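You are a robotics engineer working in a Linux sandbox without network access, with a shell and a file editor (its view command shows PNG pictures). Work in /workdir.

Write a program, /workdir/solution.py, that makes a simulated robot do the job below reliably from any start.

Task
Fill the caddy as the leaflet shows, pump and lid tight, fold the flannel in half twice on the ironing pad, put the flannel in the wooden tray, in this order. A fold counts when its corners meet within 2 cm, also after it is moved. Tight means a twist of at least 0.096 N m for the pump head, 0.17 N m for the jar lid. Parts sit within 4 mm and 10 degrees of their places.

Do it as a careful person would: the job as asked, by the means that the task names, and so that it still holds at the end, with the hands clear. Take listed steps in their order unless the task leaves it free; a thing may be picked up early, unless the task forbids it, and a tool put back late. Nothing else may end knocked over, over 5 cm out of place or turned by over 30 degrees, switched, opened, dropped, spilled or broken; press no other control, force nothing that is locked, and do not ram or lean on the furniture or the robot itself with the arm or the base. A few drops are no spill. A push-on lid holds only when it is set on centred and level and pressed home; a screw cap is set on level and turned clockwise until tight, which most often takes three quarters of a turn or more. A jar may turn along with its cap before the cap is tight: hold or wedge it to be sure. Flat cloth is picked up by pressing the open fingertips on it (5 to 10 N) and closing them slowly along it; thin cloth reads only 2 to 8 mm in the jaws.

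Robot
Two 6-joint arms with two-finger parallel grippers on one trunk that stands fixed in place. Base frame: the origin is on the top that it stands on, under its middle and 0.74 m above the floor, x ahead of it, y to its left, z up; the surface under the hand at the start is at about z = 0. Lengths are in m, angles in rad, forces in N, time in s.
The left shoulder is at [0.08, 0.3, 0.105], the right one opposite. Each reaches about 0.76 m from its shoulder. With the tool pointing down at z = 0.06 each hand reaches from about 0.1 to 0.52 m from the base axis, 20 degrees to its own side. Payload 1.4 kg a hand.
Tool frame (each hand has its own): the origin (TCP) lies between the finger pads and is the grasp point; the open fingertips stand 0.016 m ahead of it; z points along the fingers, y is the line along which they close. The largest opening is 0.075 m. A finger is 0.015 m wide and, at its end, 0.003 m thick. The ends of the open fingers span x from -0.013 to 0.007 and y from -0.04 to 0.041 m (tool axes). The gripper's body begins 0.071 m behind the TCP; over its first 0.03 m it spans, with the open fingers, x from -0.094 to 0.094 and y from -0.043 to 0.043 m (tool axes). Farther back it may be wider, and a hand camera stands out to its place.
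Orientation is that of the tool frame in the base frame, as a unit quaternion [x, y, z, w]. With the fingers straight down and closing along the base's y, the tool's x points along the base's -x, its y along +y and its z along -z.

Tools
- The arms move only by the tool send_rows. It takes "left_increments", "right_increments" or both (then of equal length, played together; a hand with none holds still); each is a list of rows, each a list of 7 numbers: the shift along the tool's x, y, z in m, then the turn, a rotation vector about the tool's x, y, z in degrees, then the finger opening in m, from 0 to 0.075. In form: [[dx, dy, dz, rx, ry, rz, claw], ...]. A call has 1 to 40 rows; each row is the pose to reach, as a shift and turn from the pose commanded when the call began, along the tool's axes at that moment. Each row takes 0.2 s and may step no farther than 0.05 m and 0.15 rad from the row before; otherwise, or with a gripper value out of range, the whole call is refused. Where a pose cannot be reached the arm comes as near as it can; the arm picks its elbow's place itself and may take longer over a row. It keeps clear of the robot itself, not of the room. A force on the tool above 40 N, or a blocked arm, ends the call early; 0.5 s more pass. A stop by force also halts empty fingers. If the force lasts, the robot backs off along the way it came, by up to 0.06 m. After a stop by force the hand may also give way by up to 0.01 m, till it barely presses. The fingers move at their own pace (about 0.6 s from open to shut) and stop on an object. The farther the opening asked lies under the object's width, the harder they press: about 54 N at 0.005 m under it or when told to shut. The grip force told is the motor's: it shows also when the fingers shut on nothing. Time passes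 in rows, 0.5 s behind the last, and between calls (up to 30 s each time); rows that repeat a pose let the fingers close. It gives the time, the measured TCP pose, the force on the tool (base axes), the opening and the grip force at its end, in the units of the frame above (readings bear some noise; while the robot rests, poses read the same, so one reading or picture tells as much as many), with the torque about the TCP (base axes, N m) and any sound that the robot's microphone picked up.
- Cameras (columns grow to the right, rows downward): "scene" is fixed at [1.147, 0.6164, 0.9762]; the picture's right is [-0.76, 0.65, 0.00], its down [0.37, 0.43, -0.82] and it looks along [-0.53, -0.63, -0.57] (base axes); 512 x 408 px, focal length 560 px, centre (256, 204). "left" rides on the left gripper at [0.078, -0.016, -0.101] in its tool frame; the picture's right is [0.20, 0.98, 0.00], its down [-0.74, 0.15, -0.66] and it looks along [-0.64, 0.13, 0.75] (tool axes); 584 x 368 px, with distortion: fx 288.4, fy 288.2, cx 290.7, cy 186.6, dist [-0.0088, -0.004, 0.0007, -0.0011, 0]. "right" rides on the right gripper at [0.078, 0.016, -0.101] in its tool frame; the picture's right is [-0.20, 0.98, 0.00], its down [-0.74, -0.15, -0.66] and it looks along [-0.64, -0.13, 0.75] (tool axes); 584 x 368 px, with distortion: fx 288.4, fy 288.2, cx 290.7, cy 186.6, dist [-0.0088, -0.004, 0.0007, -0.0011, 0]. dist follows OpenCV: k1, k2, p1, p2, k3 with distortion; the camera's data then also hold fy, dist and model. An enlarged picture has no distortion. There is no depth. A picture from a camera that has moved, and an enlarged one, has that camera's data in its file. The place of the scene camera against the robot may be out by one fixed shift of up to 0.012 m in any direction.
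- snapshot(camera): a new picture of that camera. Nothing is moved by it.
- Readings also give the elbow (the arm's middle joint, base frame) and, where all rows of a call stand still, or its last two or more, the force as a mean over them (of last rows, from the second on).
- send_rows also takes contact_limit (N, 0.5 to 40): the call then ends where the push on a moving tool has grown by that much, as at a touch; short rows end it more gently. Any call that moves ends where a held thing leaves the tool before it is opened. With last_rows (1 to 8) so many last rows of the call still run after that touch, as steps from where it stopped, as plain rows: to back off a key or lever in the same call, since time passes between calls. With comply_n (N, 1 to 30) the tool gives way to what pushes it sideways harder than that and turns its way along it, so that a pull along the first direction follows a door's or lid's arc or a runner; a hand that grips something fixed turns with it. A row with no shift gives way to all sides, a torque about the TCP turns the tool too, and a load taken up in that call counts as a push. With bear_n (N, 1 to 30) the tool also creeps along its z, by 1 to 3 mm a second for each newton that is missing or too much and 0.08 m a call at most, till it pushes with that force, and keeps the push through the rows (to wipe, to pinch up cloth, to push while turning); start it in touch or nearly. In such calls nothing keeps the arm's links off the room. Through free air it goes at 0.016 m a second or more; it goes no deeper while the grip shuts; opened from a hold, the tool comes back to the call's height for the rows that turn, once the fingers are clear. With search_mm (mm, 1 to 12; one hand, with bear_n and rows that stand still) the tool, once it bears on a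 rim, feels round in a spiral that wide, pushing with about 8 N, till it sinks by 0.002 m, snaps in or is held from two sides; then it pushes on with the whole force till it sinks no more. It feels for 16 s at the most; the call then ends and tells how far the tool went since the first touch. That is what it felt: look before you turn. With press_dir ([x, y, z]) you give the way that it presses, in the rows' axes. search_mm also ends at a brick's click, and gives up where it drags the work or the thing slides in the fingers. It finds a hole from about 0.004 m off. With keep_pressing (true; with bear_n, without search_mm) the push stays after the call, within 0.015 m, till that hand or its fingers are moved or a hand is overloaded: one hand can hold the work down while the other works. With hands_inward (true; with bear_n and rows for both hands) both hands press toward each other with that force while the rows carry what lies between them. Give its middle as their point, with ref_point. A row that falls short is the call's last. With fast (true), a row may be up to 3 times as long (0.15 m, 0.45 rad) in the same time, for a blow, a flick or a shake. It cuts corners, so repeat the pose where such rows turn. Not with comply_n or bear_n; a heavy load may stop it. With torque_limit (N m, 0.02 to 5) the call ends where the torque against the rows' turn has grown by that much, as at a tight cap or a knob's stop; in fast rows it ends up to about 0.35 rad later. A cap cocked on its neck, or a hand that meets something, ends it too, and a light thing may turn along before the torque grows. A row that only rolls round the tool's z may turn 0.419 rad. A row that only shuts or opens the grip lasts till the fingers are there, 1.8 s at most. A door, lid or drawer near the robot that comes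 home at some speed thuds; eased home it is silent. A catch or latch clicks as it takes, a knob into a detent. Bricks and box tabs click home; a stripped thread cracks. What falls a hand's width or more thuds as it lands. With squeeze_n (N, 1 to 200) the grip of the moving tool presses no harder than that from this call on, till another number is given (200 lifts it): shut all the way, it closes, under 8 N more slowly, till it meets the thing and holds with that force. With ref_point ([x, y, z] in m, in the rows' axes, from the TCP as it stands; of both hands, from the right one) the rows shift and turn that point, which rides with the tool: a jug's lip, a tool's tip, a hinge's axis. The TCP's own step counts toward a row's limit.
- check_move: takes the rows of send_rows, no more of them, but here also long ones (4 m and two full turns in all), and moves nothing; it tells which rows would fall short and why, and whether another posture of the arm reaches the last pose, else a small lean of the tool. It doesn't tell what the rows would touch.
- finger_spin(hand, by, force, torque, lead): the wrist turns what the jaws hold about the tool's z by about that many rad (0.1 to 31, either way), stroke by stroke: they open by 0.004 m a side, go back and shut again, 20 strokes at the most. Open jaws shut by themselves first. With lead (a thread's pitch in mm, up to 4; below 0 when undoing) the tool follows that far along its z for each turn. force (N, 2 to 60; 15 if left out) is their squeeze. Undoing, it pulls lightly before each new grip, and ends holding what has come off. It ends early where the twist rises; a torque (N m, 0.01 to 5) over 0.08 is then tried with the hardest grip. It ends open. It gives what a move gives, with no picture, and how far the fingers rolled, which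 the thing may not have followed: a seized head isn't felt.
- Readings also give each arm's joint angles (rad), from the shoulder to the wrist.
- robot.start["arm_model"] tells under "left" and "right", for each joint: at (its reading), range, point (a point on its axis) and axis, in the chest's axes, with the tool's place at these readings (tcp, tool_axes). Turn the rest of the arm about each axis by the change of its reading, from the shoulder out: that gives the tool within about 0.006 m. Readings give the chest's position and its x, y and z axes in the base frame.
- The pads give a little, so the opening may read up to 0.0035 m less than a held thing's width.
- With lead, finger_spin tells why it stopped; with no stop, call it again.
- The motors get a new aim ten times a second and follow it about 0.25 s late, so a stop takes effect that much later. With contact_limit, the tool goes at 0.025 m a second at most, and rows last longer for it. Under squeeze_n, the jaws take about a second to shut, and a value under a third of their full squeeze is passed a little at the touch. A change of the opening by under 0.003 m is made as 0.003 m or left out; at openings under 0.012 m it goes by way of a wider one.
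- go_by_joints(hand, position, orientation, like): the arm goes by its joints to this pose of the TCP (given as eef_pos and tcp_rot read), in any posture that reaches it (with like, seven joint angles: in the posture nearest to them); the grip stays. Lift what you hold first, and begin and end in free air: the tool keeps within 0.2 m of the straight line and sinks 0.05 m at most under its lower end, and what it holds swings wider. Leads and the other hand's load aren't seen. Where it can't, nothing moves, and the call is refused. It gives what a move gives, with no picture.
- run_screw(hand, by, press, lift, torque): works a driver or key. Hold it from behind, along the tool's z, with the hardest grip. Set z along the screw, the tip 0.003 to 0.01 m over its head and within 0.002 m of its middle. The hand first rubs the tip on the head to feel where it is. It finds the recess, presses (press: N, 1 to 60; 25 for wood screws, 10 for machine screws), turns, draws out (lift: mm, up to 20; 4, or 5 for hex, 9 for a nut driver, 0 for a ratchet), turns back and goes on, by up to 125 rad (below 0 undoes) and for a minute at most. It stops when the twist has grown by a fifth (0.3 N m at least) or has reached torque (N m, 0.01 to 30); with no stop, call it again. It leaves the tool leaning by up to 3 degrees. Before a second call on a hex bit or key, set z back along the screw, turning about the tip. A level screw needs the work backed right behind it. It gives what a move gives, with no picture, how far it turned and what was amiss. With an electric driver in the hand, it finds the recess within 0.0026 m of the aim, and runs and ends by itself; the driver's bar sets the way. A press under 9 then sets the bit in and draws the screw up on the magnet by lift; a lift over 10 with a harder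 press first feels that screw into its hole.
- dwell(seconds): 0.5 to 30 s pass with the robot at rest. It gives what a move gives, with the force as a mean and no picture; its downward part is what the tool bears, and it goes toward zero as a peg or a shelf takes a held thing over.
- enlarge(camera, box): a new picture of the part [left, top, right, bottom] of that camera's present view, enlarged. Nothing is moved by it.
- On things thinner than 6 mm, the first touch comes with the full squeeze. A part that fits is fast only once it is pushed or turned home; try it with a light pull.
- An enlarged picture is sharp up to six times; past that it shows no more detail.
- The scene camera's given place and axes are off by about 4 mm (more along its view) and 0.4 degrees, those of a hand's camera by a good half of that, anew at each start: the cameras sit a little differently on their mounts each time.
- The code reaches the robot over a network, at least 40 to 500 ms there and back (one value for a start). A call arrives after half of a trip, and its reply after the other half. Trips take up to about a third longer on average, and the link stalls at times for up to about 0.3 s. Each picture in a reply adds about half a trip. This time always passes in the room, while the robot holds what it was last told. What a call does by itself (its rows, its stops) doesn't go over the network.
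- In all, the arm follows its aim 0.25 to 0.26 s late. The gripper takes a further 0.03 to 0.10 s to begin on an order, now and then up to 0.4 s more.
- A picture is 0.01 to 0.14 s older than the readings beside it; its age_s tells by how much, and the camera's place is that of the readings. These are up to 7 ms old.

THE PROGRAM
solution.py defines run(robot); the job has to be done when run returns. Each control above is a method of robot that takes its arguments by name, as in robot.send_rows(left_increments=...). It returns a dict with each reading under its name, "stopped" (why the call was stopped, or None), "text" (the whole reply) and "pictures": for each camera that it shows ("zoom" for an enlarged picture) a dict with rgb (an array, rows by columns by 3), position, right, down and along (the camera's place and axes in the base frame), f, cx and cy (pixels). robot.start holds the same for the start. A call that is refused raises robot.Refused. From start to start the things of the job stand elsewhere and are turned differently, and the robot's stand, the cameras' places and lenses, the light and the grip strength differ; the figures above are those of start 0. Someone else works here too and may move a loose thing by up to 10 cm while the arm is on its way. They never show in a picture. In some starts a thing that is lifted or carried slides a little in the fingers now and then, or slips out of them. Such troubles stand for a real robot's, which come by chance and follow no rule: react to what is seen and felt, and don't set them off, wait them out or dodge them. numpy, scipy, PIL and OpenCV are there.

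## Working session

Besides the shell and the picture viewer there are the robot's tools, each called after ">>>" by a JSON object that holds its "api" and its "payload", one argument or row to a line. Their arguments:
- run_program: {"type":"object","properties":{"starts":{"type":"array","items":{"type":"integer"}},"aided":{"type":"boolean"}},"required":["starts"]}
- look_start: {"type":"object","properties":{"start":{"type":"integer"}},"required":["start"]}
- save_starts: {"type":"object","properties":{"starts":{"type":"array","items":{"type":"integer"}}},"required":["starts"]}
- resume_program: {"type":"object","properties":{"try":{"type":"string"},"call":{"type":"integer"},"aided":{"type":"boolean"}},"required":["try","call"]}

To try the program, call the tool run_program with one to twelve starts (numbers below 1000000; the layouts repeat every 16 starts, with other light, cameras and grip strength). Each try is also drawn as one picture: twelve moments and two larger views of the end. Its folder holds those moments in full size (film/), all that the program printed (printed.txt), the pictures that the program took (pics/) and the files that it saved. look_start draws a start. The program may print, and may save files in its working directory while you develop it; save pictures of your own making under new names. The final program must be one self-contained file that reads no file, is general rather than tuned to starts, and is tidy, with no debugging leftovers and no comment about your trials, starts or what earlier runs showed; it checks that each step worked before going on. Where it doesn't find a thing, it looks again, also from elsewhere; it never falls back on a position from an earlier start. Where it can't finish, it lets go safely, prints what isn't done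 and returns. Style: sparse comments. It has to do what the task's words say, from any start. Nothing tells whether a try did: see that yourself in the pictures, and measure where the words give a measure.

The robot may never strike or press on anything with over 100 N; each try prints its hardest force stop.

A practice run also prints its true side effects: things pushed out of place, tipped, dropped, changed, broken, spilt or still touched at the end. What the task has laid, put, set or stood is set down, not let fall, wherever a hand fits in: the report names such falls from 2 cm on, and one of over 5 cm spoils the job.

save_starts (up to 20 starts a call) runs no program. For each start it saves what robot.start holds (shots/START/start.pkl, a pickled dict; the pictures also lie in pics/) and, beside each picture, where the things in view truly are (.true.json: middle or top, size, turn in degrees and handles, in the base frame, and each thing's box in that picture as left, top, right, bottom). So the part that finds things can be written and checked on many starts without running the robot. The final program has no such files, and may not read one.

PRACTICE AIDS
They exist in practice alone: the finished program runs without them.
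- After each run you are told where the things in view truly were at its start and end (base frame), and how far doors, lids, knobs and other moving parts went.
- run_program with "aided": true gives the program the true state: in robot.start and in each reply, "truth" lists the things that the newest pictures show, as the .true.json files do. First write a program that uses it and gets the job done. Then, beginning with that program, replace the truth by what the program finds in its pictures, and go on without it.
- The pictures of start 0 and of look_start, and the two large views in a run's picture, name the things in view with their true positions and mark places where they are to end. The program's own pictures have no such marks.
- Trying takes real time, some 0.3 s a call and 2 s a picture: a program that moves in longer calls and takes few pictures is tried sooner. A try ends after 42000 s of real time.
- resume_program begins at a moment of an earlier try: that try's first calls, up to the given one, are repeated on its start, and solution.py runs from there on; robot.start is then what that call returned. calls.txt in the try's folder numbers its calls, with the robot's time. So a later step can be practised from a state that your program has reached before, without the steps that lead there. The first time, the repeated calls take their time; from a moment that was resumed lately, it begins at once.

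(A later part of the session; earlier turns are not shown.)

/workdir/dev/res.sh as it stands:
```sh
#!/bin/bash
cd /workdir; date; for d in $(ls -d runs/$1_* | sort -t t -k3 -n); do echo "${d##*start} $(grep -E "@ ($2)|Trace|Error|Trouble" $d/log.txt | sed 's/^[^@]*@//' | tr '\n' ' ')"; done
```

```bash
cd /workdir; cat src/p6_eyes.py; cat dev/shim.py | head -120
```

```text
# ---------------------------------------------------------------- looking

# In the leaflet's order; mm and N. A part sinks into its base by depth, the last stretch (rim) as a close fit.
# The fingertips hold it at grip over its foot. A cap's seat is where its thread begins.
Part = namedtuple('Part', 'base seat depth rim grip widths squeeze')
PARTS = {
    'bottle': Part('caddy', (0, WELLS[0], 6), 12, 12, 40, [50], 40),
    'pump': Part('bottle', (0, 0, 92), 53, 6, 4, [30.6], 200),
    'jar': Part('caddy', (0, WELLS[1], 6), 12, 12, 16, [50], 40),
    'lid': Part('jar', (0, 0, 37.5), 4.5, 4.5, 3.5, [52], 200),
    'holder': Part('caddy', (0, WELLS[2], 6), 12, 12, 15.5, [50], 35),
    'dish': Part('caddy', (0, 101.7, 6), 7, 7, 9.5, [55], 35),
    'rest': Part('dish', (0, 0, 10.5), 5.5, 5.5, 7.5, [45], 35),
    'tealight': Part('holder', (0, 0, 26), 7, 7, 9, [38], 12),
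    'soap': Part('rest', (0, 0, 16), 0, 0, 4, [42, 65], 15),
    'shade': Part('holder', (0, 0, 27), 14, 6, 26, [51], 25)}
LOOSE = ['bottle', 'lid', 'dish', 'rest', 'holder', 'tealight', 'jar', 'soap', 'block', 'shade']
SURE = 0.55


def seat_of(name):
    """The part's place in its base's frame."""
    return shift(np.array(PARTS[name].seat) * MM) @ turn(Z, 90 * DEG * (name == 'dish'))


class Eyes:
    """Takes pictures and keeps the map up to date with them."""

    def __init__(self, robot, world):
        self.robot, self.world, self.leaflet_seen = robot, world, False
        self.whole = View(robot.start['pictures']['scene'], 'scene')
        world.set('scene', self.whole.T, spread(8, 0.4))

    def zoom(self, points):
        self.whole.T = self.world['scene']
        uv = self.whole.project(np.array(points))
        half = max((np.ptp(uv, axis=0) / self.whole.size).max(), 1 / 6) * self.whole.size / 2
        half = np.minimum(half, self.whole.size / 2)
        middle = np.clip((uv.min(0) + uv.max(0)) / 2, half, self.whole.size - half)
        reply = self.robot.enlarge(camera='scene', box=np.r_[middle - half, middle + half].tolist())
        return View(reply['pictures']['zoom'], 'scene')

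    def around(self, T, reach, height=0.06):
        return self.zoom(place_of(T) + [[x, y, z] for x in (-reach, reach) for y in (-reach, reach) for z in (0, height)])

    def scene(self):
        return View(self.robot.snapshot(camera='scene')['pictures']['scene'], 'scene')

    def bench(self):
        """The caddy and the parts in front of it."""
        middle = place_of(self.world['caddy']) * [1, 1, 0]
        points = [place_of(self.world[name]) for name in LOOSE if name in self.world.things]
        if len(points) < len(LOOSE):
            points += [middle + (0.29, y, 0) for y in (-0.15, 0.15)]
        points += [middle + (0, y, 0) for y in (-0.1, 0.1)]
        return self.zoom([p + corner for p in points for corner in ((0.05, 0.05, 0), (0.05, -0.05, 0), (-0.05, 0.05, 0.06),
                                                                    (-0.05, -0.05, 0.06))])

    def hand(self, arm):
        picture = self.robot.snapshot(camera=arm.name)['pictures'][arm.name]
        arm.read(lens_pose(picture) @ inv(arm.mount))
        return View(picture, arm.lens)

    @staticmethod
    def agreement(views, names):
        """The share of the visible edge points of these things that lie on edges, and how much of them is visible."""
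        matches = [view.match[name] for view in views for name in names if name in view.match]
        count = sum(map(len, matches))
        return sum(m.sum() for m in matches) / max(count, 1), count / sum(len(SHAPES[name].points) for name in names)

    def fit(self, views):
        """Fits the map to the views; where a hand's camera isn't where it was expected, finds it first."""
        world, state = self.world, self.world.state()
        world.fit(views)
        for arm in world.arms.values():
            for view in views:
                fixed = [name for name in world.things if name not in (arm.held, 'leaflet')]
                if view.camera == arm.lens and self.agreement([view], fixed)[0] < 0.55:
                    first, merit = world.state(), self.agreement([view], fixed)[0]
                    world.restore(state)
                    world.loosen(arm.name + ' play', spread(2, 0.7))
                    world.fit(views, world.align(view))
                    if self.agreement([view], fixed)[0] < merit + 0.05:
                        world.restore(state)
                        world.fit(views)

    def look(self, views, pushed=None):
        """Updates the map; returns the loose things that are no longer where they were."""
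        world, moved = self.world, []
        if pushed:
            world.loosen(pushed, spread((2, 2, 0), (0, 0, 0.7)))
        for name in world.things:
            world.loosen(name, spread(0.7, 1) if world.parent[name] in world.arms else spread((0.1, 0.1, 0), (0, 0, 0.05)))
        before = world.state()
        self.fit(views)
        for name in world.things:
            was, parent, (share, seen) = world.value[name], world.parent[name], self.agreement(views, [name])
            if parent in world.arms and seen > 0.12 and share < 0.9:
                guesses = self.slides(name, views)
            elif name == pushed and share < 0.8:
                guesses = [world.search_table(name, views, world[name], 0.012, 0.05)[0]]
            elif not parent and name != 'leaflet' and self.missed(views, name):
                guesses = self.shifts(name, views)
            else:
                continue
            for T in guesses:
                world.restore(before)
                world.set(name, T, spread(1.5, 2) if parent else spread((3, 3, 0.03), (0.02, 0.02, 4)), parent)
                trial = world.state()
                self.fit(views)
                now, shown = self.agreement(views, [name])
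                if now * min(1.3 * shown / seen, 1) > max(share + 0.08, 0.5):
                    before, share = trial, now
            if guesses:
                world.restore(before)
                self.fit(views)
                if not parent and norm(between(was, world.value[name]) * np.repeat((1, 0.02), 3)) > 4 * MM:
                    moved.append(name)
        return moved

    def missed(self, views, name):
        """Whether the views ought to show the thing and don't."""
        bar = 0.7 if name in ('pad', 'tray') else 0.45
        limits = [(bar, 0.15) if view.camera == 'scene' else (0.3, 0.35) for view in views]
        return self.agreement(views, [name])[0] < bar and any(
            share < most and seen > least for (share, seen), (most, least) in zip((self.agreement([view], [name]) for view in views), limits))

    def shifts(self, name, views):
        """Where a thing that was moved on the table may be now."""
        world, swing = self.world, 0.5 if name == 'flannel' else np.pi
        return [world.search_table(name, views, world[name], reach, swing)[0] for reach in (0.02, 0.12)]

    def slides(self, name, views):
        """Other poses in the hand that the views allow, in case the part has slid between the fingers."""
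        world, shape = self.world, SHAPES[name]
        draws = RANDOM.normal(size=(3000, 3)) * (np.arange(3000) > 0)[:, None]
        twists = draws[:, [0, 0, 1, 0, 2, 0]] * (9 * MM, 0, 9 * MM, 0, 4 * DEG, 0)
        poses = shift(TIP) @ small(twists) @ shift(-TIP) @ world.value[name]
        index = slice(None, None, max(1, len(shape.points) // 100))
        merit = sum(view.edge_evidence(shape, inv(view.T) @ world[world.parent[name]] @ poses, 1, index) for view in views)
        merit -= 0.03 * (draws[:, :2] ** 2).sum(1)
        middles, least, found = carry(poses, shape.middle[None])[:, 0], merit[0] - 0.05, [0]
        while len(found) < 4:
            merit[norm(middles - middles[found[-1]], axis=1) < 3.5 * MM] = -np.inf
            if merit.max() < least:
                break
            found.append(merit.argmax())
        return list(poses[found[1:]])

    def find(self, name, views, about, reach, swing=np.pi, sure=SURE):
        T, merit = self.world.search_table(name, views, about, reach, swing)
        if merit > sure:
            self.world.set(name, T, ON_TABLE)
        return merit > sure

    def find_nozzle(self, views):
        """The pump may have lagged behind the fingers; its chrome nozzle shows as streaks along its axis."""
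        self.look(views)
        poses, merit = self.world['pump'] @ turn(Z, np.arange(-10, 34, 2) * DEG), 0
        axis = carry(poses, np.arange(11, 28)[:, None] * MM * X + 35.5 * MM * Z)
        for view in views:
            side = unit(np.cross(poses[:, :3, 0], axis[:, 8] - place_of(view.T)))
            uv = view.project(axis[:, :, None] + side[:, None, None] * np.arange(-9, 10)[:, None] * MM / 2)
            strip = cv2.remap(view.image, uv.reshape(len(poses), -1, 2).astype(np.float32), None, cv2.INTER_LINEAR)
            strip, shown = strip.reshape(*uv.shape[:-1], 3), view.shows(uv)[:, 1:-1, 1:-1, None]
            across, along = (shown * slope / (norm(slope, axis=-1, keepdims=True) + 0.1) for slope in (
                strip[:, 1:-1, 2:] - strip[:, 1:-1, :-2], (strip[:, 2:, 1:-1] - strip[:, :-2, 1:-1]) / 2))
            merit += (norm(across.mean(1), axis=-1) - 0.7 * norm(along, axis=-1).mean(1)).mean(1)
        self.world.put('pump', poses[merit.argmax()], spread(0.5, (0.3, 0.3, 1)), 'bottle')

    def find_fingers(self, arm, view):
        """Learns from the open fingers how the hand's camera sits on its mount."""
        world = self.world
        fingers, sd = inv(world.value[arm.lens]) @ arm.fingers(np.eye(4), arm.width), np.diag(LENS_DOUBT) ** 0.5

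        def rate(twists, blur):
            back = inv(small(twists))
            return sum(view.edge_evidence(FINGER_EDGES, back @ T, blur, slice(None)) for T in fingers) - 0.01 * ((twists / sd) ** 2).sum(1)

        def step(twists, scale):
            return twists + RANDOM.normal(size=twists.shape) * sd * scale / 3

        twist = anneal(rate, RANDOM.normal(size=(1500, 6)) * sd * [1.5, 1.5, 1.5, 0, 0, 0], step)[0]
        world.value[arm.lens] = world.value[arm.lens] @ small(twist)

    def find_caddy(self):
        world = self.world
        for reach in (0.25, 0.25, 0.4, 0.4, 0.6, 0.6):
            T = world.search_table('caddy', [self.whole], shift([0.25, -0.55, 0]), reach)[0]
            close = self.around(T, 0.16, 0.02)
            guesses = T @ turn(Z, np.pi * (np.arange(200) % 2)) @ small(RANDOM.normal(size=(200, 6)) * [3, 3, 0, 0, 0, 10] * MM)
            T, merit = world.search('caddy', [close], guesses, (4 * MM, 4 * MM, 0, 0, 0, 0.02))
            if merit > 0.4:
                world.set('caddy', T, ON_TABLE)
                world.fit([self.whole, close])
                return
            self.whole = self.scene()
        raise Trouble('the caddy is not in sight')

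    def find_furniture(self, *views):
        world, anywhere = self.world, shift([0.25, -0.1, 0])
        if 'flannel' not in world.things:
            self.find('flannel', views[:1], anywhere, 0.5, 0.5)
        if 'pad' not in world.things and 'flannel' in world.things:
            self.find('pad', views[:1], world['flannel'], 0.04, 0.2, 0.3)
        if 'tray' not in world.things:
            self.find('tray', views[:1], anywhere, 0.5)
        if not self.leaflet_seen:
            behind = world['caddy'] @ shift(-0.17 * X)
            self.leaflet_seen = self.find('leaflet', views, behind @ shift(-0.03 * X), 0.16, 0.4, SURE * len(views) ** 0.5)
            if not self.leaflet_seen:
                world.set('leaflet', behind, ON_TABLE)

    def find_parts(self, views):
        world = self.world
        for name in LOOSE:
            if name not in world.things:
                self.find(name, views, shift(0.1 * X) @ world['caddy'], 0.35, sure=SURE * len(views) ** 0.5)
        if 'block' in world.things and 'pump' not in world.things:
            ahead = wrap(yaw_of(world['block']), np.pi / 2) - yaw_of(world['block'])
            world.set('pump', shift(54 * MM * Z) @ turn(Z, ahead), spread(0.7, (0.3, 0.3, 3)), 'block')

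    def forget_doubtful(self, views):
        for name in LOOSE:
            if name in self.world.things and any(share < 0.42 and seen > 0.2 for share, seen in (
                    self.agreement([view], [name]) for view in views)):
                self.world.forget(name)


# ======== dev shim
import os, sys, time, pickle, traceback
LOG=open('log.txt','w');STATE=dict(calls=0,truth={},t=0,pic=0)
def log(*a):
    print('[%d %.0f]'%(STATE['calls'],STATE['t']),*a,file=LOG,flush=True)
class Spy:
    def __init__(s,robot): s.r=robot;s.start=robot.start;s.Refused=robot.Refused;s.note(robot.start)
    def note(s,r):
        if r.get('truth'):
            for t in r['truth']: STATE['truth'][t['name']]=t
        STATE['t']=r.get('time',STATE['t'])
    def __getattr__(s,n):
        f=getattr(s.r,n)
        def g(**k):
            if STATE['t']>STATE.get('cap',2300): raise TimeoutError('cap')
            r=f(**k);STATE['calls']+=1;s.note(r)
            for c,p in (r.get('pictures') or {}).items(): p['file']=os.path.abspath('pics/%03d_%s.png'%(STATE['calls'],c));p['call']=STATE['calls']
            if n not in('snapshot','enlarge'):
                hs=[h for h in('left','right') if h+'_increments' in k] or [k.get('hand','right')]
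                rows=k.get(hs[0]+'_increments',[])
                extra=[l for l in r['text'].split('\n') if not l.startswith(('left_','right_','time','chest','right joints allow','left joints allow'))]
                log('  ',n,len(rows),{a:(np.round(b,2).tolist() if isinstance(b,list) else b) for a,b in k.items() if 'incr' not in a},
                    *['%s p%s F%s M%s w%.1f g%.0f'%(h[0],(np.array(r[h+'_eef_pos'])*1000).round(1),np.array(r[h+'_wrist_force']),np.array(r[h+'_torque']),r[h+'_gripper_width']*1000,r[h+'_gripper_force']) for h in hs],r['stopped'] or '',' | '.join(extra)[:400])
            return r
        return g
def errors(w):
    out=[]
    for t in STATE['truth'].values():
        n=NAMES.get(t['name'],'pump' if t['name']=='pump head' else None)
        if n in w.things and n not in('leaflet','pad','tray'):
            h={'pump':0}.get(n,t['size'][2]/2);c=carry(w[n],h*Z[None])[0];e=(c-t['centre'])*1000
            if n=='pump': e[2]=(w[n][2,3]+0.040-t['foot_top_z'][1])*1000;e[:2]=0
            if norm(e)>2.5: out.append('%s%s'%(n,e.round(0).astype(int)))
    return ' '.join(out)
_vinit=View.__init__
def vinit(s,p,c): _vinit(s,p,c);s.picture=p
View.__init__=vinit
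def ckpt(eyes,tag=''):
    pickle.dump(dict(state_of(eyes),whole=eyes.whole.picture,S=STATE),open('ckpt%d.pkl'%STATE['calls'],'wb'));log('CKPT',STATE['calls'],tag)
def resume(robot,path):
    d=pickle.load(open(path,'rb'));STATE.update(d['S'])
    return rebuild(d,robot,d['whole'])
def tr(*names):
    return ' '.join('%s%s y%.0f t%.0f'%(n.split()[-1],(np.array(t['centre'])*1000).round().astype(int),t['yaw'],t['tilt']) for n,t in STATE['truth'].items() if any(k in n for k in names))
_look=Eyes.look
def look(self,views,pushed=None):
    pickle.dump(dict(state=state_of(self),truth=STATE['truth'],views=[(v.camera,{k:x for k,x in v.picture.items() if k!='rgb'}) for v in views]),open('look%03d.pkl'%(STATE['pic']+1),'wb'))
    t0=time.process_time();m=_look(self,views,pushed);w=self.world
    held=[a.held for a in w.arms.values() if a.held]
    STATE['pic']+=1
    log('look#%d'%STATE['pic'],'cpu %.1f'%(time.process_time()-t0),'MOVED %s'%list(m) if m else '',' || '.join(' '.join('%s%.0f'%(n[:3],10*a.mean()) for n,a in v.match.items()) for v in views),'ERR',errors(w))
    cv2.imwrite('look%03d.jpg'%STATE['pic'],sheet([draw(w,v,1.3) for v in views[:2]],2),[cv2.IMWRITE_JPEG_QUALITY,85])
    return m
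Eyes.look=look
def traced(cls,*names):
    for n in names:
        def mk(n,f):
            def g(self,*a,**k):
                t0=time.process_time();log('>',n,*[x for x in a if isinstance(x,(str,float,int))]);r=f(self,*a,**k)
                show=lambda x:('Grip(m%.1f pitch%.0f yaw%.0f side%d way%s)'%(x.merit*1000,x.pitch/DEG,np.degrees(np.arctan2(-x.tool[0,1],x.tool[1,1])),x.side,x.way.round(1)) if isinstance(x,Grip) else ' '.join(map(show,x)) if isinstance(x,tuple) else str(place_of(x)) if isinstance(x,np.ndarray) and x.shape==(4,4) else str(x))
                log('<',n,show(r),'cpu %.1f'%(time.process_time()-t0))
                if n in('survey','install','bring'): ckpt(self.eyes,n)
                return r
            return g
        if hasattr(cls,n): setattr(cls,n,mk(n,getattr(cls,n)))
traced(Caddy,'survey','plan','grasp','sweep','bring','release','install')

_run=run
def run(robot):
    try: globals().get('experiment',_run)(Spy(robot))
    except Exception:
        log(traceback.format_exc());print(traceback.format_exc()[-90:])
```

```bash
cd /workdir; dev/res.sh 042 'LOW' | cut -c1-900
```

```text
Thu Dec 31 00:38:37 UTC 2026
96  LOW bott s0 ok [0,0,0] t0 [230,-614]90  LOW pump s3 FAIL [-1,0,8] t0 [230,-614]90  LOW pump s0 ok [0,0,1] t0 [230,-613]90  LOW jar s0 ok [-1,65,1] t1 [240,-620]96  LOW lid s0 ok [-2,4,-7] t0 [240,-620]96  LOW hold s3 FAIL [49,-25,18] t6 [194,-548]91  LOW hold s3 FAIL [21,-22,19] t6 [175,-530]91  LOW hold s3 FAIL [13,-15,19] t3 [156,-520]91  LOW hold s3 FAIL [15,-15,19] t4 [155,-520]91 [1057 1690] Traceback (most recent call last):     raise Trouble('the %s does not go into its place' % arm.held) <run_path>.Trouble: the holder does not go into its place Traceback (most recent call last): ZeroDivisionError: float division by zero 
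97  LOW bott s1 ok [-1,0,0] t1 [179,-659]90  LOW pump s3 FAIL [-1,1,8] t1 [179,-659]90  LOW pump s3 FAIL [-1,-4,8] t2 [179,-659]90  LOW pump s3 FAIL [0,1,8] t1 [179,-659]90  LOW pump s0 ok [-1,0,1] t1 [178,-658]90  LOW jar s0 ok [0,1,1] t0 [195,-748]89  LOW lid s0 ok [-1,1,-1] t0 [195,-747]90  LOW hold s0 ok [-1,-1,0] t1 [191,-749]90  LOW dish s0 ok [0,-1,2] t0 [191,-749]90  LOW dish s0 ok [0,0,1] t1 [191,-749]90  LOW rest s2 ok [-1,1,2] t1 [191,-749]90  LOW teal s0 ok [-2,0,1] t0 [191,-749]90  LOW soap s0 ok [-1,1,0] t0 [191,-749]90  LOW shad s0 ok [1,1,1] t1 [191,-749]90 
98  LOW bott s0 ok [-1,0,0] t0 [230,-615]90  LOW pump s3 FAIL [1,-4,7] t1 [230,-615]90  LOW pump s0 ok [-2,0,0] t0 [230,-614]90  LOW jar s0 ok [1,0,-1] t1 [230,-615]90  LOW lid s0 ok [0,1,-1] t0 [230,-615]90  LOW hold s0 ok [-2,1,0] t0 [230,-614]90 [368 641] Traceback (most recent call last): ZeroDivisionError: float division by zero 
99  LOW bott s0 ok [-1,-1,0] t1 [230,-614]90  LOW pump s3 FAIL [-2,0,7] t1 [230,-614]90  LOW pump s3 FAIL [1,-2,7] t1 [230,-614]90  LOW pump s3 FAIL [-2,-2,7] t1 [230,-614]90  LOW pump s3 ok [-2,-2,1] t0 [232,-609]91  LOW jar s0 ok [0,2,-2] t0 [231,-609]91  LOW lid s0 ok [-1,1,-1] t0 [231,-609]91  LOW hold s0 ok [-2,0,0] t1 [234,-603]89  LOW dish s0 ok [1,-1,1] t0 [234,-603]89  LOW dish s0 ok [0,-1,1] t0 [234,-603]89  LOW rest s0 ok [1,0,1] t1 [234,-603]89  LOW teal s0 ok [-1,1,2] t1 [234,-603]89  LOW soap s0 ok [-1,0,2] t0 [234,-603]89  LOW shad s0 ok [0,0,0] t1 [234,-603]89 
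100  LOW bott s3 FAIL [1,2,11] t0 [228,-627]91  LOW bott s1 ok [2,-7,3] t0 [226,-617]91  LOW pump s3 FAIL [-1,-3,7] t1 [226,-617]91  LOW pump s0 ok [-2,1,0] t0 [226,-617]91  LOW jar s0 ok [0,2,-1] t0 [226,-615]91  LOW lid s0 ok [0,0,-1] t0 [226,-615]91  LOW hold s0 ok [-2,-1,0] t1 [226,-614]91  LOW dish s0 ok [1,-1,1] t1 [226,-614]91  LOW dish s0 ok [1,1,1] t0 [226,-614]91  LOW rest s1 ok [1,0,0] t1 [226,-615]91  LOW teal s0 ok [-2,-3,-3] t5 [226,-615]91  LOW soap s0 FAIL [0,-1,6] t0 [226,-615]91  LOW soap s0 FAIL [-1,-1,6] t0 [226,-615]91  LOW soap s0 FAIL [-1,0,6] t0 [226,-615]91  LOW soap s0 FAIL [-1,0,5] t0 [226,-615]91 [522 893] Traceback (most recent call last):     raise Trouble('the %s does not go into its place' % arm.held) <run_path>.Trouble: the soap does not go into its place Traceback (most recent call last): ZeroDivisionError: float division by zero 
101  LOW bott s0 ok [0,1,0] t0 [230,-615]90  LOW pump s0 ok [-3,1,0] t0 [230,-614]90  LOW jar s0 ok [-1,0,0] t1 [230,-613]90  LOW lid s0 ok [-2,1,-1] t0 [230,-613]90  LOW hold s0 ok [-2,-1,-1] t1 [230,-612]90  LOW dish s0 ok [1,1,2] t0 [230,-612]90  LOW rest s0 ok [0,0,2] t1 [230,-613]90  LOW teal s2 ok [0,-1,2] t0 [231,-613]90  LOW soap s0 ok [0,0,2] t1 [231,-613]90  LOW shad s0 ok [-1,1,1] t1 [231,-613]90 
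102  LOW bott s1 ok [0,4,1] t1 [231,-611]92  LOW pump s0 ok [2,-1,0] t1 [230,-610]92  LOW jar s1 ok [4,2,-1] t0 [233,-621]96  LOW lid s0 ok [-4,1,-1] t0 [233,-621]96  LOW hold s0 ok [0,-1,2] t1 [236,-618]96  LOW teal s0 ok [-1,1,1] t1 [236,-618]96 
103  LOW bott s0 ok [-1,-1,0] t1 [230,-614]90  LOW pump s0 ok [-2,0,0] t0 [230,-613]90  LOW jar s0 ok [1,-1,0] t0 [230,-613]90  LOW lid s0 ok [0,-1,2] t0 [230,-613]90  LOW hold s0 ok [-2,0,0] t1 [229,-612]90  LOW dish s0 ok [0,0,1] t0 [229,-612]90  LOW dish s0 ok [0,1,0] t1 [229,-612]90  LOW rest s0 ok [1,1,1] t0 [229,-612]90  LOW teal s0 ok [0,-1,2] t0 [229,-612]90  LOW soap s0 ok [1,1,1] t0 [229,-612]90  LOW shad s1 ok [-1,-1,2] t2 [229,-612]90 
104  LOW bott s3 FAIL [0,3,12] t1 [232,-629]91  LOW bott s0 ok [1,-7,1] t5 [232,-628]90  LOW pump s3 FAIL [2,2,7] t1 [232,-628]90  LOW pump s0 ok [-2,1,0] t1 [232,-627]90  LOW jar s0 ok [-1,1,0] t0 [232,-627]90  LOW lid s0 ok [0,-1,0] t1 [231,-627]90  LOW hold s0 ok [-2,-1,0] t0 [231,-626]90  LOW dish s0 ok [1,2,1] t1 [230,-626]90  LOW rest s0 ok [1,1,2] t0 [230,-626]90  LOW teal s0 ok [-1,0,1] t1 [230,-626]90  LOW soap s0 ok [0,0,1] t0 [230,-626]90  LOW shad s0 ok [-1,-1,0] t0 [230,-626]90 
105  LOW bott s0 ok [0,-1,1] t0 [180,-664]90  LOW pump s0 ok [-2,1,0] t0 [180,-664]90  LOW jar s0 ok [-1,1,-1] t0 [179,-664]90  LOW lid s0 ok [0,2,0] t1 [179,-664]90  LOW hold s0 ok [-2,0,-1] t1 [174,-649]87  LOW dish s1 ok [0,-1,0] t0 [177,-651]87  LOW rest s3 FAIL [-1,3,3] t1 [177,-652]87  LOW rest s3 FAIL [2,1,5] t1 [177,-652]87  LOW rest s1 ok [1,10,1] t0 [177,-652]87  LOW teal s0 ok [2,-3,-3] t1 [177,-652]87  LOW soap s0 FAIL [2,-1,5] t1 [177,-652]87  LOW soap s0 FAIL [1,0,6] t0 [177,-652]87  LOW soap s0 FAIL [-1,2,6] t0 [177,-652]87  LOW soap s0 FAIL [0,0,6] t0 [177,-652]87 [554 923] Traceback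 (most recent call last):     raise Trouble('the %s does not go into its place' % arm.held) <run_path>.Trouble: the soap does not go into its place Traceback (most recent call last): ZeroDivisionError: float division by zero 
106  LOW bott s0 ok [-1,1,1] t1 [180,-664]90  LOW pump s0 ok [0,0,1] t1 [180,-663]90  LOW jar s0 ok [0,1,-2] t0 [179,-663]90  LOW lid s0 ok [0,1,0] t1 [179,-663]90  LOW hold s0 ok [-5,3,2] t1 [180,-661]89  LOW dish s0 ok [1,1,0] t0 [180,-661]89  LOW dish s0 ok [1,0,1] t0 [180,-661]89  LOW rest s0 ok [1,0,1] t0 [180,-661]89  LOW teal s3 FAIL [0,-1,3] t0 [180,-661]89  LOW teal s3 FAIL [0,2,4] t1 [180,-660]89  LOW teal s3 FAIL [1,1,3] t0 [181,-660]89  LOW teal s3 FAIL [1,2,4] t1 [181,-660]89  LOW teal s0 FAIL [-2,-1,4] t3 [181,-660]89  LOW teal s0 ok [1,0,1] t1 [181,-660]89  LOW teal s0 ok [-1,-1,0] t1 [181,-660]89  LOW soap s0 ok [-1,0,2] t0 [181,-660]89  LOW shad s0 ok [1,0,1] t0 [181,-660]89 
107  LOW bott s1 ok [-1,-1,0] t0 [225,-605]90  LOW pump s0 ok [-1,0,0] t1 [225,-605]90  LOW jar s0 ok [0,1,-1] t0 [231,-620]91  LOW lid s0 ok [-1,0,2] t0 [231,-620]91  LOW hold s0 ok [0,2,-1] t0 [231,-619]91  LOW dish s0 FAIL [5,-7,7] t1 [231,-619]91  LOW dish s0 FAIL [3,-5,4] t1 [231,-619]91  LOW dish s0 FAIL [2,-2,4] t1 [231,-619]91  LOW dish s0 FAIL [1,-3,4] t0 [231,-619]91 [389 750] Traceback (most recent call last):     raise Trouble('the %s does not go into its place' % arm.held) <run_path>.Trouble: the dish does not go into its place Traceback (most recent call last): ZeroDivisionError: float division by zero 
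```

```bash
cd /workdir; for s in 96 97 102; do echo "== $s"; grep -E '@ (TW|GR|!!|T )|< sweep|< grasp' runs/042_start$s/log.txt | awk '/@ !!/{n++} n<1' | cut -c1-120 | sed 's/ cpu.*//' | head -70 | tr '\n' '|' | sed 's/< sweep/\n/g' | cut -c1-230; done
```

```text
== 96
[14 29] @ GR [ 0.6 -0.   0.9] 1.4|[14 29] < grasp True|[30 46] @ T bott 46|[38 58] @ GR [-0.2  0.5  0.6] 0.7|[38 58] < grasp True|[39 60] 
 2.2689280275926285 Grip(m8.9 pitch30 yaw-15 side0 way[0. 0. 1.])|[72 121] @ TW pump 130 N8 0.04 before 327 [230,-613]90|[74 124] 
 0.6981317007977318 Grip(m10.2 pitch45 yaw-105 side0 way[0. 0. 1.])|[82 134] @ GR [ 1.3 -0.6 -1.4] -2.1|[82 134] < grasp True|[84 139] @ TW pump 40 N8 0.09 before 199 [230,-613]90|[86 142] 
 2.5307274153917776 Grip(m8.1 pitch30 yaw-0 side0 way[0. 0. 1.])|[94 156] @ GR [ 1.4 -0.3  0.8] 0.8|[94 156] < grasp True|[96 166] @ TW pump 145 N8 0.06 before 159 [230,-613]90|[98 168] 
 0.2617993877991494 Grip(m10.2 pitch22 yaw-130 side0 way[0.2 0.3 0.9])|[98 168] 
 2.5307274153917776 Grip(m8.4 pitch30 yaw-0 side0 way[0. 0. 1.])|[106 182] @ GR [ 0.4 -0.4  0.7] -0.4|[106 182] < grasp True|[108 191] @ TW pump 145 N8 0.06 before 14 [230,-613]90|[110 194] 
 1.1344640137963142 Grip(m10.2 pitch45 yaw-80 side0 way[0. 0. 1.])|[118 204] @ GR [ 1.2 -0.3 -0.2] -0.6|[118 204] < grasp True|[120 210] @ TW pump 65 N8 0.01 before 230 [229,-613]90|[122 213] 
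 2.5307274153917776 Grip(m8.4 pitch30 yaw-0 side0 way[0. 0. 1.])|[130 227] @ GR [ 1.1  1.7 -1.1] -1.2|[130 227] < grasp True|[132 238] @ TW pump 145 N22 0.08 before 165 [229,-613]90|[134 241] 
 0.3490658503988659 Grip(m11.0 pitch22 yaw-125 side0 way[0. 0. 1.])|[142 249] @ GR [ 1.2 -1.  -0.6] -0.5|[142 249] < grasp True|[144 254] @ TW pump 20 N8 0.03 before 20 [229,-613]90|[146 257] 
 2.6179938779914944 Grip(m8.2 pitch30 yaw-0 side0 way[0. 0. 1.])|[154 269] @ GR [ 0.2  0.2 -1.5] -1.4|[154 269] < grasp True|[157 281] @ TW pump 150 N22 0.19 before 1 [229,-613]90|[162 285] 
 1.48352986419518 Grip(m10.2 pitch45 yaw-65 side0 way[0. 0. 1.])|[170 297] @ GR [-0.  -1.4 -1.2] -2.0|[170 297] < grasp True|[172 306] @ TW pump 85 N22 0.16 before 328 [229,-613]90|[177 310] 
 2.5307274153917776 Grip(m8.5 pitch30 yaw-0 side0 way[0. 0. 1.])|[185 325] @ GR [ 0.3 -0.6  0.3] -0.7|[185 325] < grasp True|[187 334] @ TW pump 145 N8 0.1 before 327 [229,-613]90|[192 339] 
 2.5307274153917776 Grip(m8.3 pitch30 yaw-0 side0 way[0. 0. 1.])|[200 352] @ GR [-1.5 -0.1  0.3] 0.1|[200 352] < grasp True|[202 357] @ TW pump 20 N8 0.12 before 327 [229,-613]90|[207 361] 
 0.3490658503988659 Grip(m11.0 pitch22 yaw-125 side0 way[0. 0. 1.])|[215 372] @ GR [ 0.2  0.5 -0.1] -1.1|[215 372] < grasp True|[217 377] @ TW pump 20 N8 0.22 before 328 [240,-620]96|[222 382] 
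 0.6108652381980153 Grip(m10.6 pitch15 yaw-105 side0 way[0.1 0.2 1. ])|[225 389] < grasp False|[227 389] 
 4.014257279586958 Grip(m9.3 pitch7 yaw60 side0 way[0. 0. 1.])|[235 414] @ GR [ 1.  -1.2 -0.4] -1.0|[239 417] < grasp False|[241 417] 
 4.014257279586958 Grip(m9.7 pitch7 yaw60 side0 way[0. 0. 1.])|[249 426] @ GR [ 1.3 -1.1 -0.2] -0.4|[253 430] < grasp False|[255 430] 
 4.014257279586958 Grip(m9.8 pitch7 yaw60 side0 way[0. 0. 1.])|[263 439] @ GR [-1.  -1.9  0.1] -0.4|[267 442] < grasp False|[269 442] 
 4.014257279586958 Grip(m9.8 pitch7 yaw60 side0 way[0. 0. 1.])|[277 452] @ GR [-0.2 -1.7 -0. ] 0.1|[281 455] < grasp False|[283 455] 
 4.014257279586958 Grip(m9.8 pitch7 yaw60 side0 way[0. 0. 1.])|[291 465] @ GR [ 0.8 -1.5 -0.4] -0.4|[295 468] < grasp False|[297 468] 
 4.014257279586958 Grip(m9.8 pitch7 yaw60 side0 way[0. 0. 1.])|
== 97
[16 37] @ GR [0.6 0.7 0.9] 2.3|[16 37] < grasp True|[35 69] @ T bott 69|[43 83] @ GR [1.3 0.3 0.1] -0.8|[43 83] < grasp True|[44 85] 
 2.356194490192345 Grip(m9.1 pitch38 yaw-20 side0 way[0. 0. 1.])|[107 229] @ TW pump 135 N8 0.02 before 345 [178,-658]90|[109 232] 
 1.2217304763960306 Grip(m10.2 pitch45 yaw-85 side0 way[0. 0. 1.])|[117 246] @ GR [ 1.6  2.  -2.5] -2.8|[117 246] < grasp True|[119 253] @ TW pump 70 N8 0.1 before 213 [178,-658]90|[121 256] 
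 2.5307274153917776 Grip(m10.1 pitch38 yaw-10 side0 way[0. 0. 1.])|[129 272] @ GR [ 0.7 -1.1  0.4] 0.1|[129 272] < grasp True|[131 282] @ TW pump 145 N8 -0.03 before 143 [181,-667]91|[133 285] 
 2.5307274153917776 Grip(m10.2 pitch38 yaw-10 side0 way[0. 0. 1.])|[144 306] @ GR [ 1.6 -0.9 -0.7] -0.5|[144 306] < grasp True|[146 316] @ TW pump 145 N8 -0.06 before 1 [185,-678]91|[148 320] 
 1.2217304763960306 Grip(m10.2 pitch45 yaw-85 side0 way[0. 0. 1.])|[151 324] < grasp False|[153 324] 
 1.2217304763960306 Grip(m10.2 pitch45 yaw-80 side0 way[0. 0. 1.])|[161 344] @ GR [0.4 0.2 0.7] 0.5|[161 344] < grasp True|[163 351] @ TW pump 70 N8 0.04 before 217 [185,-678]91|[165 354] 
 2.443460952792061 Grip(m9.3 pitch45 yaw-10 side0 way[-0.6  0.1  0.8])|[173 370] @ GR [ 1.9  0.1 -1. ] -1.8|[173 370] < grasp True|[175 380] @ TW pump 140 N22 0.06 before 148 [185,-678]91|[177 384] 
 0.2617993877991494 Grip(m11.0 pitch30 yaw-130 side0 way[0. 0. 1.])|[177 384] 
 2.443460952792061 Grip(m9.8 pitch45 yaw-10 side0 way[0. 0. 1.])|[185 399] @ GR [ 0.2  0.1 -2.6] -2.8|[185 399] < grasp True|[187 410] @ TW pump 140 N22 0.04 before 8 [196,-702]91|[192 415] 
 0.6981317007977318 Grip(m10.2 pitch45 yaw-85 side0 way[0. 0. 1.])|[195 424] < grasp False|[197 424] 
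 0.9599310885968813 Grip(m10.2 pitch45 yaw-90 side0 way[0. 0. 1.])|[205 444] @ GR [2.7 1.5 0.7] 0.7|[205 444] < grasp True|[207 451] @ TW pump 55 N22 0.23 before 345 [196,-701]91|[212 456] 
 0.3490658503988659 Grip(m10.2 pitch45 yaw-125 side0 way[0. 0. 1.])|[220 470] @ GR [ 1.5 -0.5 -0.6] -0.6|[220 470] < grasp True|[222 475] @ TW pump 20 N8 0.13 before 345 [196,-702]91|[227 480] 
 2.2689280275926285 Grip(m10.0 pitch45 yaw-15 side0 way[-0.3  0.1  0.9])|[236 498] @ GR [ 0.3 -0.1 -0.2] -1.7|[236 498] < grasp True|[238 508] @ TW pump 130 N8 0.15 before 345 [199,-714]91|[243 512] 
 0.3490658503988659 Grip(m10.2 pitch45 yaw-120 side0 way[0. 0. 1.])|[251 530] @ GR [1.1 0.2 0.5] 0.2|[251 530] < grasp True|[253 535] @ TW pump 20 N8 0.09 before 344 [199,-713]91|[258 540] 
 0.3490658503988659 Grip(m10.2 pitch45 yaw-125 side0 way[0. 0. 1.])|[266 552] @ GR [ 1.1  0.7 -0.4] -0.1|[266 552] < grasp True|[268 557] @ TW pump 20 N8 0.11 before 344 [201,-731]91|[273 562] 
 0 None|[273 562] 
 2.2689280275926285 Grip(m9.5 pitch60 yaw-15 side0 way[0. 0. 1.])|[281 583] @ GR [ 0.4 -0.5 -2.4] -2.9|[281 583] < grasp True|[283 588] @ TW pump 27 N8 0.07 before 345 [201,-731]91|[288 593] 
 0.08726646259971647 Grip(m9.8 pitch45 yaw-130 side0 way[0.4 0.5 0.8])|[288 593] 
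 2.1816615649929116 Grip(m9.5 pitch60 yaw-15 side0 way[0. 0. 1.])|[299 613] @ GR [0.5 0.1 0.6] -1.8|[299 613] < grasp True|[301 618] @ TW pump 32 N8 0.16 before 345 [201,-731]91|[306 623] 
 0.08726646259971647 Grip(m9.8 pitch45 yaw-130 side0 way[0.4 0.5 0.8])|[306 623] 
 2.1816615649929116 Grip(m9.5 pitch60 yaw-15 side0 way[0. 0. 1.])|[315 638] @ GR [-1.4 -0.7  0.1] 0.9|[315 638] < grasp True|
== 102
[14 49] @ GR [1.2 0.2 0.9] 4.6|[14 49] < grasp True|[36 89] @ T bott 89|[44 106] @ GR [ 0.3  0.1 -0.3] -0.4|[44 106] < grasp True|[45 108] 
 2.1816615649929116 Grip(m9.4 pitch38 yaw-25 side0 way[0. 0. 1.])|[63 146] @ TW pump 125 N8 -0.02 before 296 [230,-610]92|[65 149] 
 0.6981317007977318 Grip(m11.1 pitch15 yaw-110 side0 way[0.  0.1 1. ])|[73 162] @ GR [ 1.3 -0.4  0.7] 0.4|[73 162] < grasp True|[75 167] @ TW pump 40 N8 0.07 before 173 [230,-610]92|[77 170] 
 2.6179938779914944 Grip(m9.0 pitch30 yaw-0 side0 way[0. 0. 1.])|[85 187] @ GR [0.3 0.5 0.6] -0.1|[85 187] < grasp True|[87 197] @ TW pump 150 N8 0.07 before 134 [230,-610]92|[89 200] 
 0.7853981633974483 Grip(m10.2 pitch45 yaw-105 side0 way[0. 0. 1.])|[97 210] @ GR [ 1.4  0.2 -0.4] -0.6|[97 210] < grasp True|[99 216] @ TW pump 45 N8 0.05 before 348 [230,-610]92|[101 219] 
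 2.6179938779914944 Grip(m9.3 pitch30 yaw-0 side0 way[0. 0. 1.])|[109 237] @ GR [ 0.5  1.  -0.1] -1.2|[109 237] < grasp True|[111 246] @ TW pump 150 N8 0.06 before 305 [230,-610]92|[113 250] 
 2.6179938779914944 Grip(m9.1 pitch30 yaw-0 side0 way[0. 0. 1.])|[121 263] @ GR [-0.2 -0.2  1. ] 1.2|[121 263] < grasp True|[124 275] @ TW pump 150 N22 0.06 before 156 [231,-612]92|[126 278] 
 0.9599310885968813 Grip(m10.6 pitch38 yaw-95 side0 way[0. 0. 1.])|[134 294] @ GR [0.9 0.8 0.2] -0.3|[134 294] < grasp True|[136 302] @ TW pump 55 N22 0.21 before 7 [231,-612]92|[138 305] 
 2.6179938779914944 Grip(m9.1 pitch30 yaw-0 side0 way[0. 0. 1.])|[146 321] @ GR [0.3 0.4 0.1] 0.1|[146 321] < grasp True|[149 333] @ TW pump 150 N22 -0.12 before 313 [234,-624]92|[154 337] 
 2.705260340591211 Grip(m7.3 pitch30 yaw-0 side0 way[-0.5  0.   0.9])|[164 371] < grasp False|[166 371] 
 0.2617993877991494 Grip(m9.7 pitch22 yaw-135 side0 way[0.2 0.2 0.9])|[166 371] 
 2.443460952792061 Grip(m10.1 pitch22 yaw-10 side0 way[-0.3  0.1  0.9])|[174 394] @ GR [ 0.7  0.6 -0.4] 1.1|[178 397] < grasp False|[180 397] 
 0.2617993877991494 Grip(m9.5 pitch22 yaw-135 side0 way[0.2 0.2 0.9])|[180 397] 
 2.443460952792061 Grip(m10.1 pitch22 yaw-10 side0 way[-0.3  0.1  0.9])|[188 419] @ GR [ 0.8 -0.8  1. ] 1.3|[192 422] < grasp False|[194 422] 
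 0.17453292519943295 Grip(m9.6 pitch30 yaw-140 side0 way[0. 0. 1.])|[194 422] 
 2.443460952792061 Grip(m10.1 pitch22 yaw-10 side0 way[-0.3  0.1  0.9])|[202 443] @ GR [ 0.2 -0.1  0.3] 0.3|[206 446] < grasp False|[208 446] 
 0.17453292519943295 Grip(m9.6 pitch30 yaw-140 side0 way[0. 0. 1.])|[208 446] 
 2.443460952792061 Grip(m10.1 pitch22 yaw-10 side0 way[-0.3  0.1  0.9])|[216 468] @ GR [ 0.7  0.5 -0.1] 1.8|[220 471] < grasp False|[222 471] 
 0.17453292519943295 Grip(m9.5 pitch30 yaw-140 side0 way[0.3 0.3 0.9])|[222 471] 
 2.443460952792061 Grip(m10.2 pitch22 yaw-10 side0 way[-0.3  0.1  0.9])|[230 491] @ GR [ 0.2  0.3 -1. ] -0.8|[234 494] < grasp False|[236 494] 
 0.17453292519943295 Grip(m9.6 pitch30 yaw-140 side0 way[0.3 0.3 0.9])|[236 494] 
 2.443460952792061 Grip(m10.2 pitch22 yaw-10 side0 way[-0.3  0.1  0.9])|[244 516] @ GR [-0.2  0.  -0.4] -0.6|[248 519] < grasp False|[250 519] 
 0.17453292519943295 Grip(m9.5 pitch30 yaw-140 side0 way[0.3 0.3 0.9])|[250 519] 
 2.443460952792061 Grip(m10.2 pitch22 yaw-10 side0 way[-0.3  0.1  0.9])|[258 541] @ GR [-0.5  0.3  0.7] 1.3|[262 544] < grasp False|[264 544] 
 0.17453292519943295 Grip(m9.5 pitch30 yaw-140 side0 way[0.3 0.3 0.9])|[264 544] 
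 2.443460952792061 Grip(m10.2 pitch22 yaw-10 side0 way[-0.3  0.1  0.9])|[272 567] @ GR [ 0.9 -0.3  0.1] 1.0|[276 570] < grasp False|[278 570] 
 0.17453292519943295 Grip(m9.4 pitch30 yaw-140 side0 way[0.3 0.3 0.9])|
```

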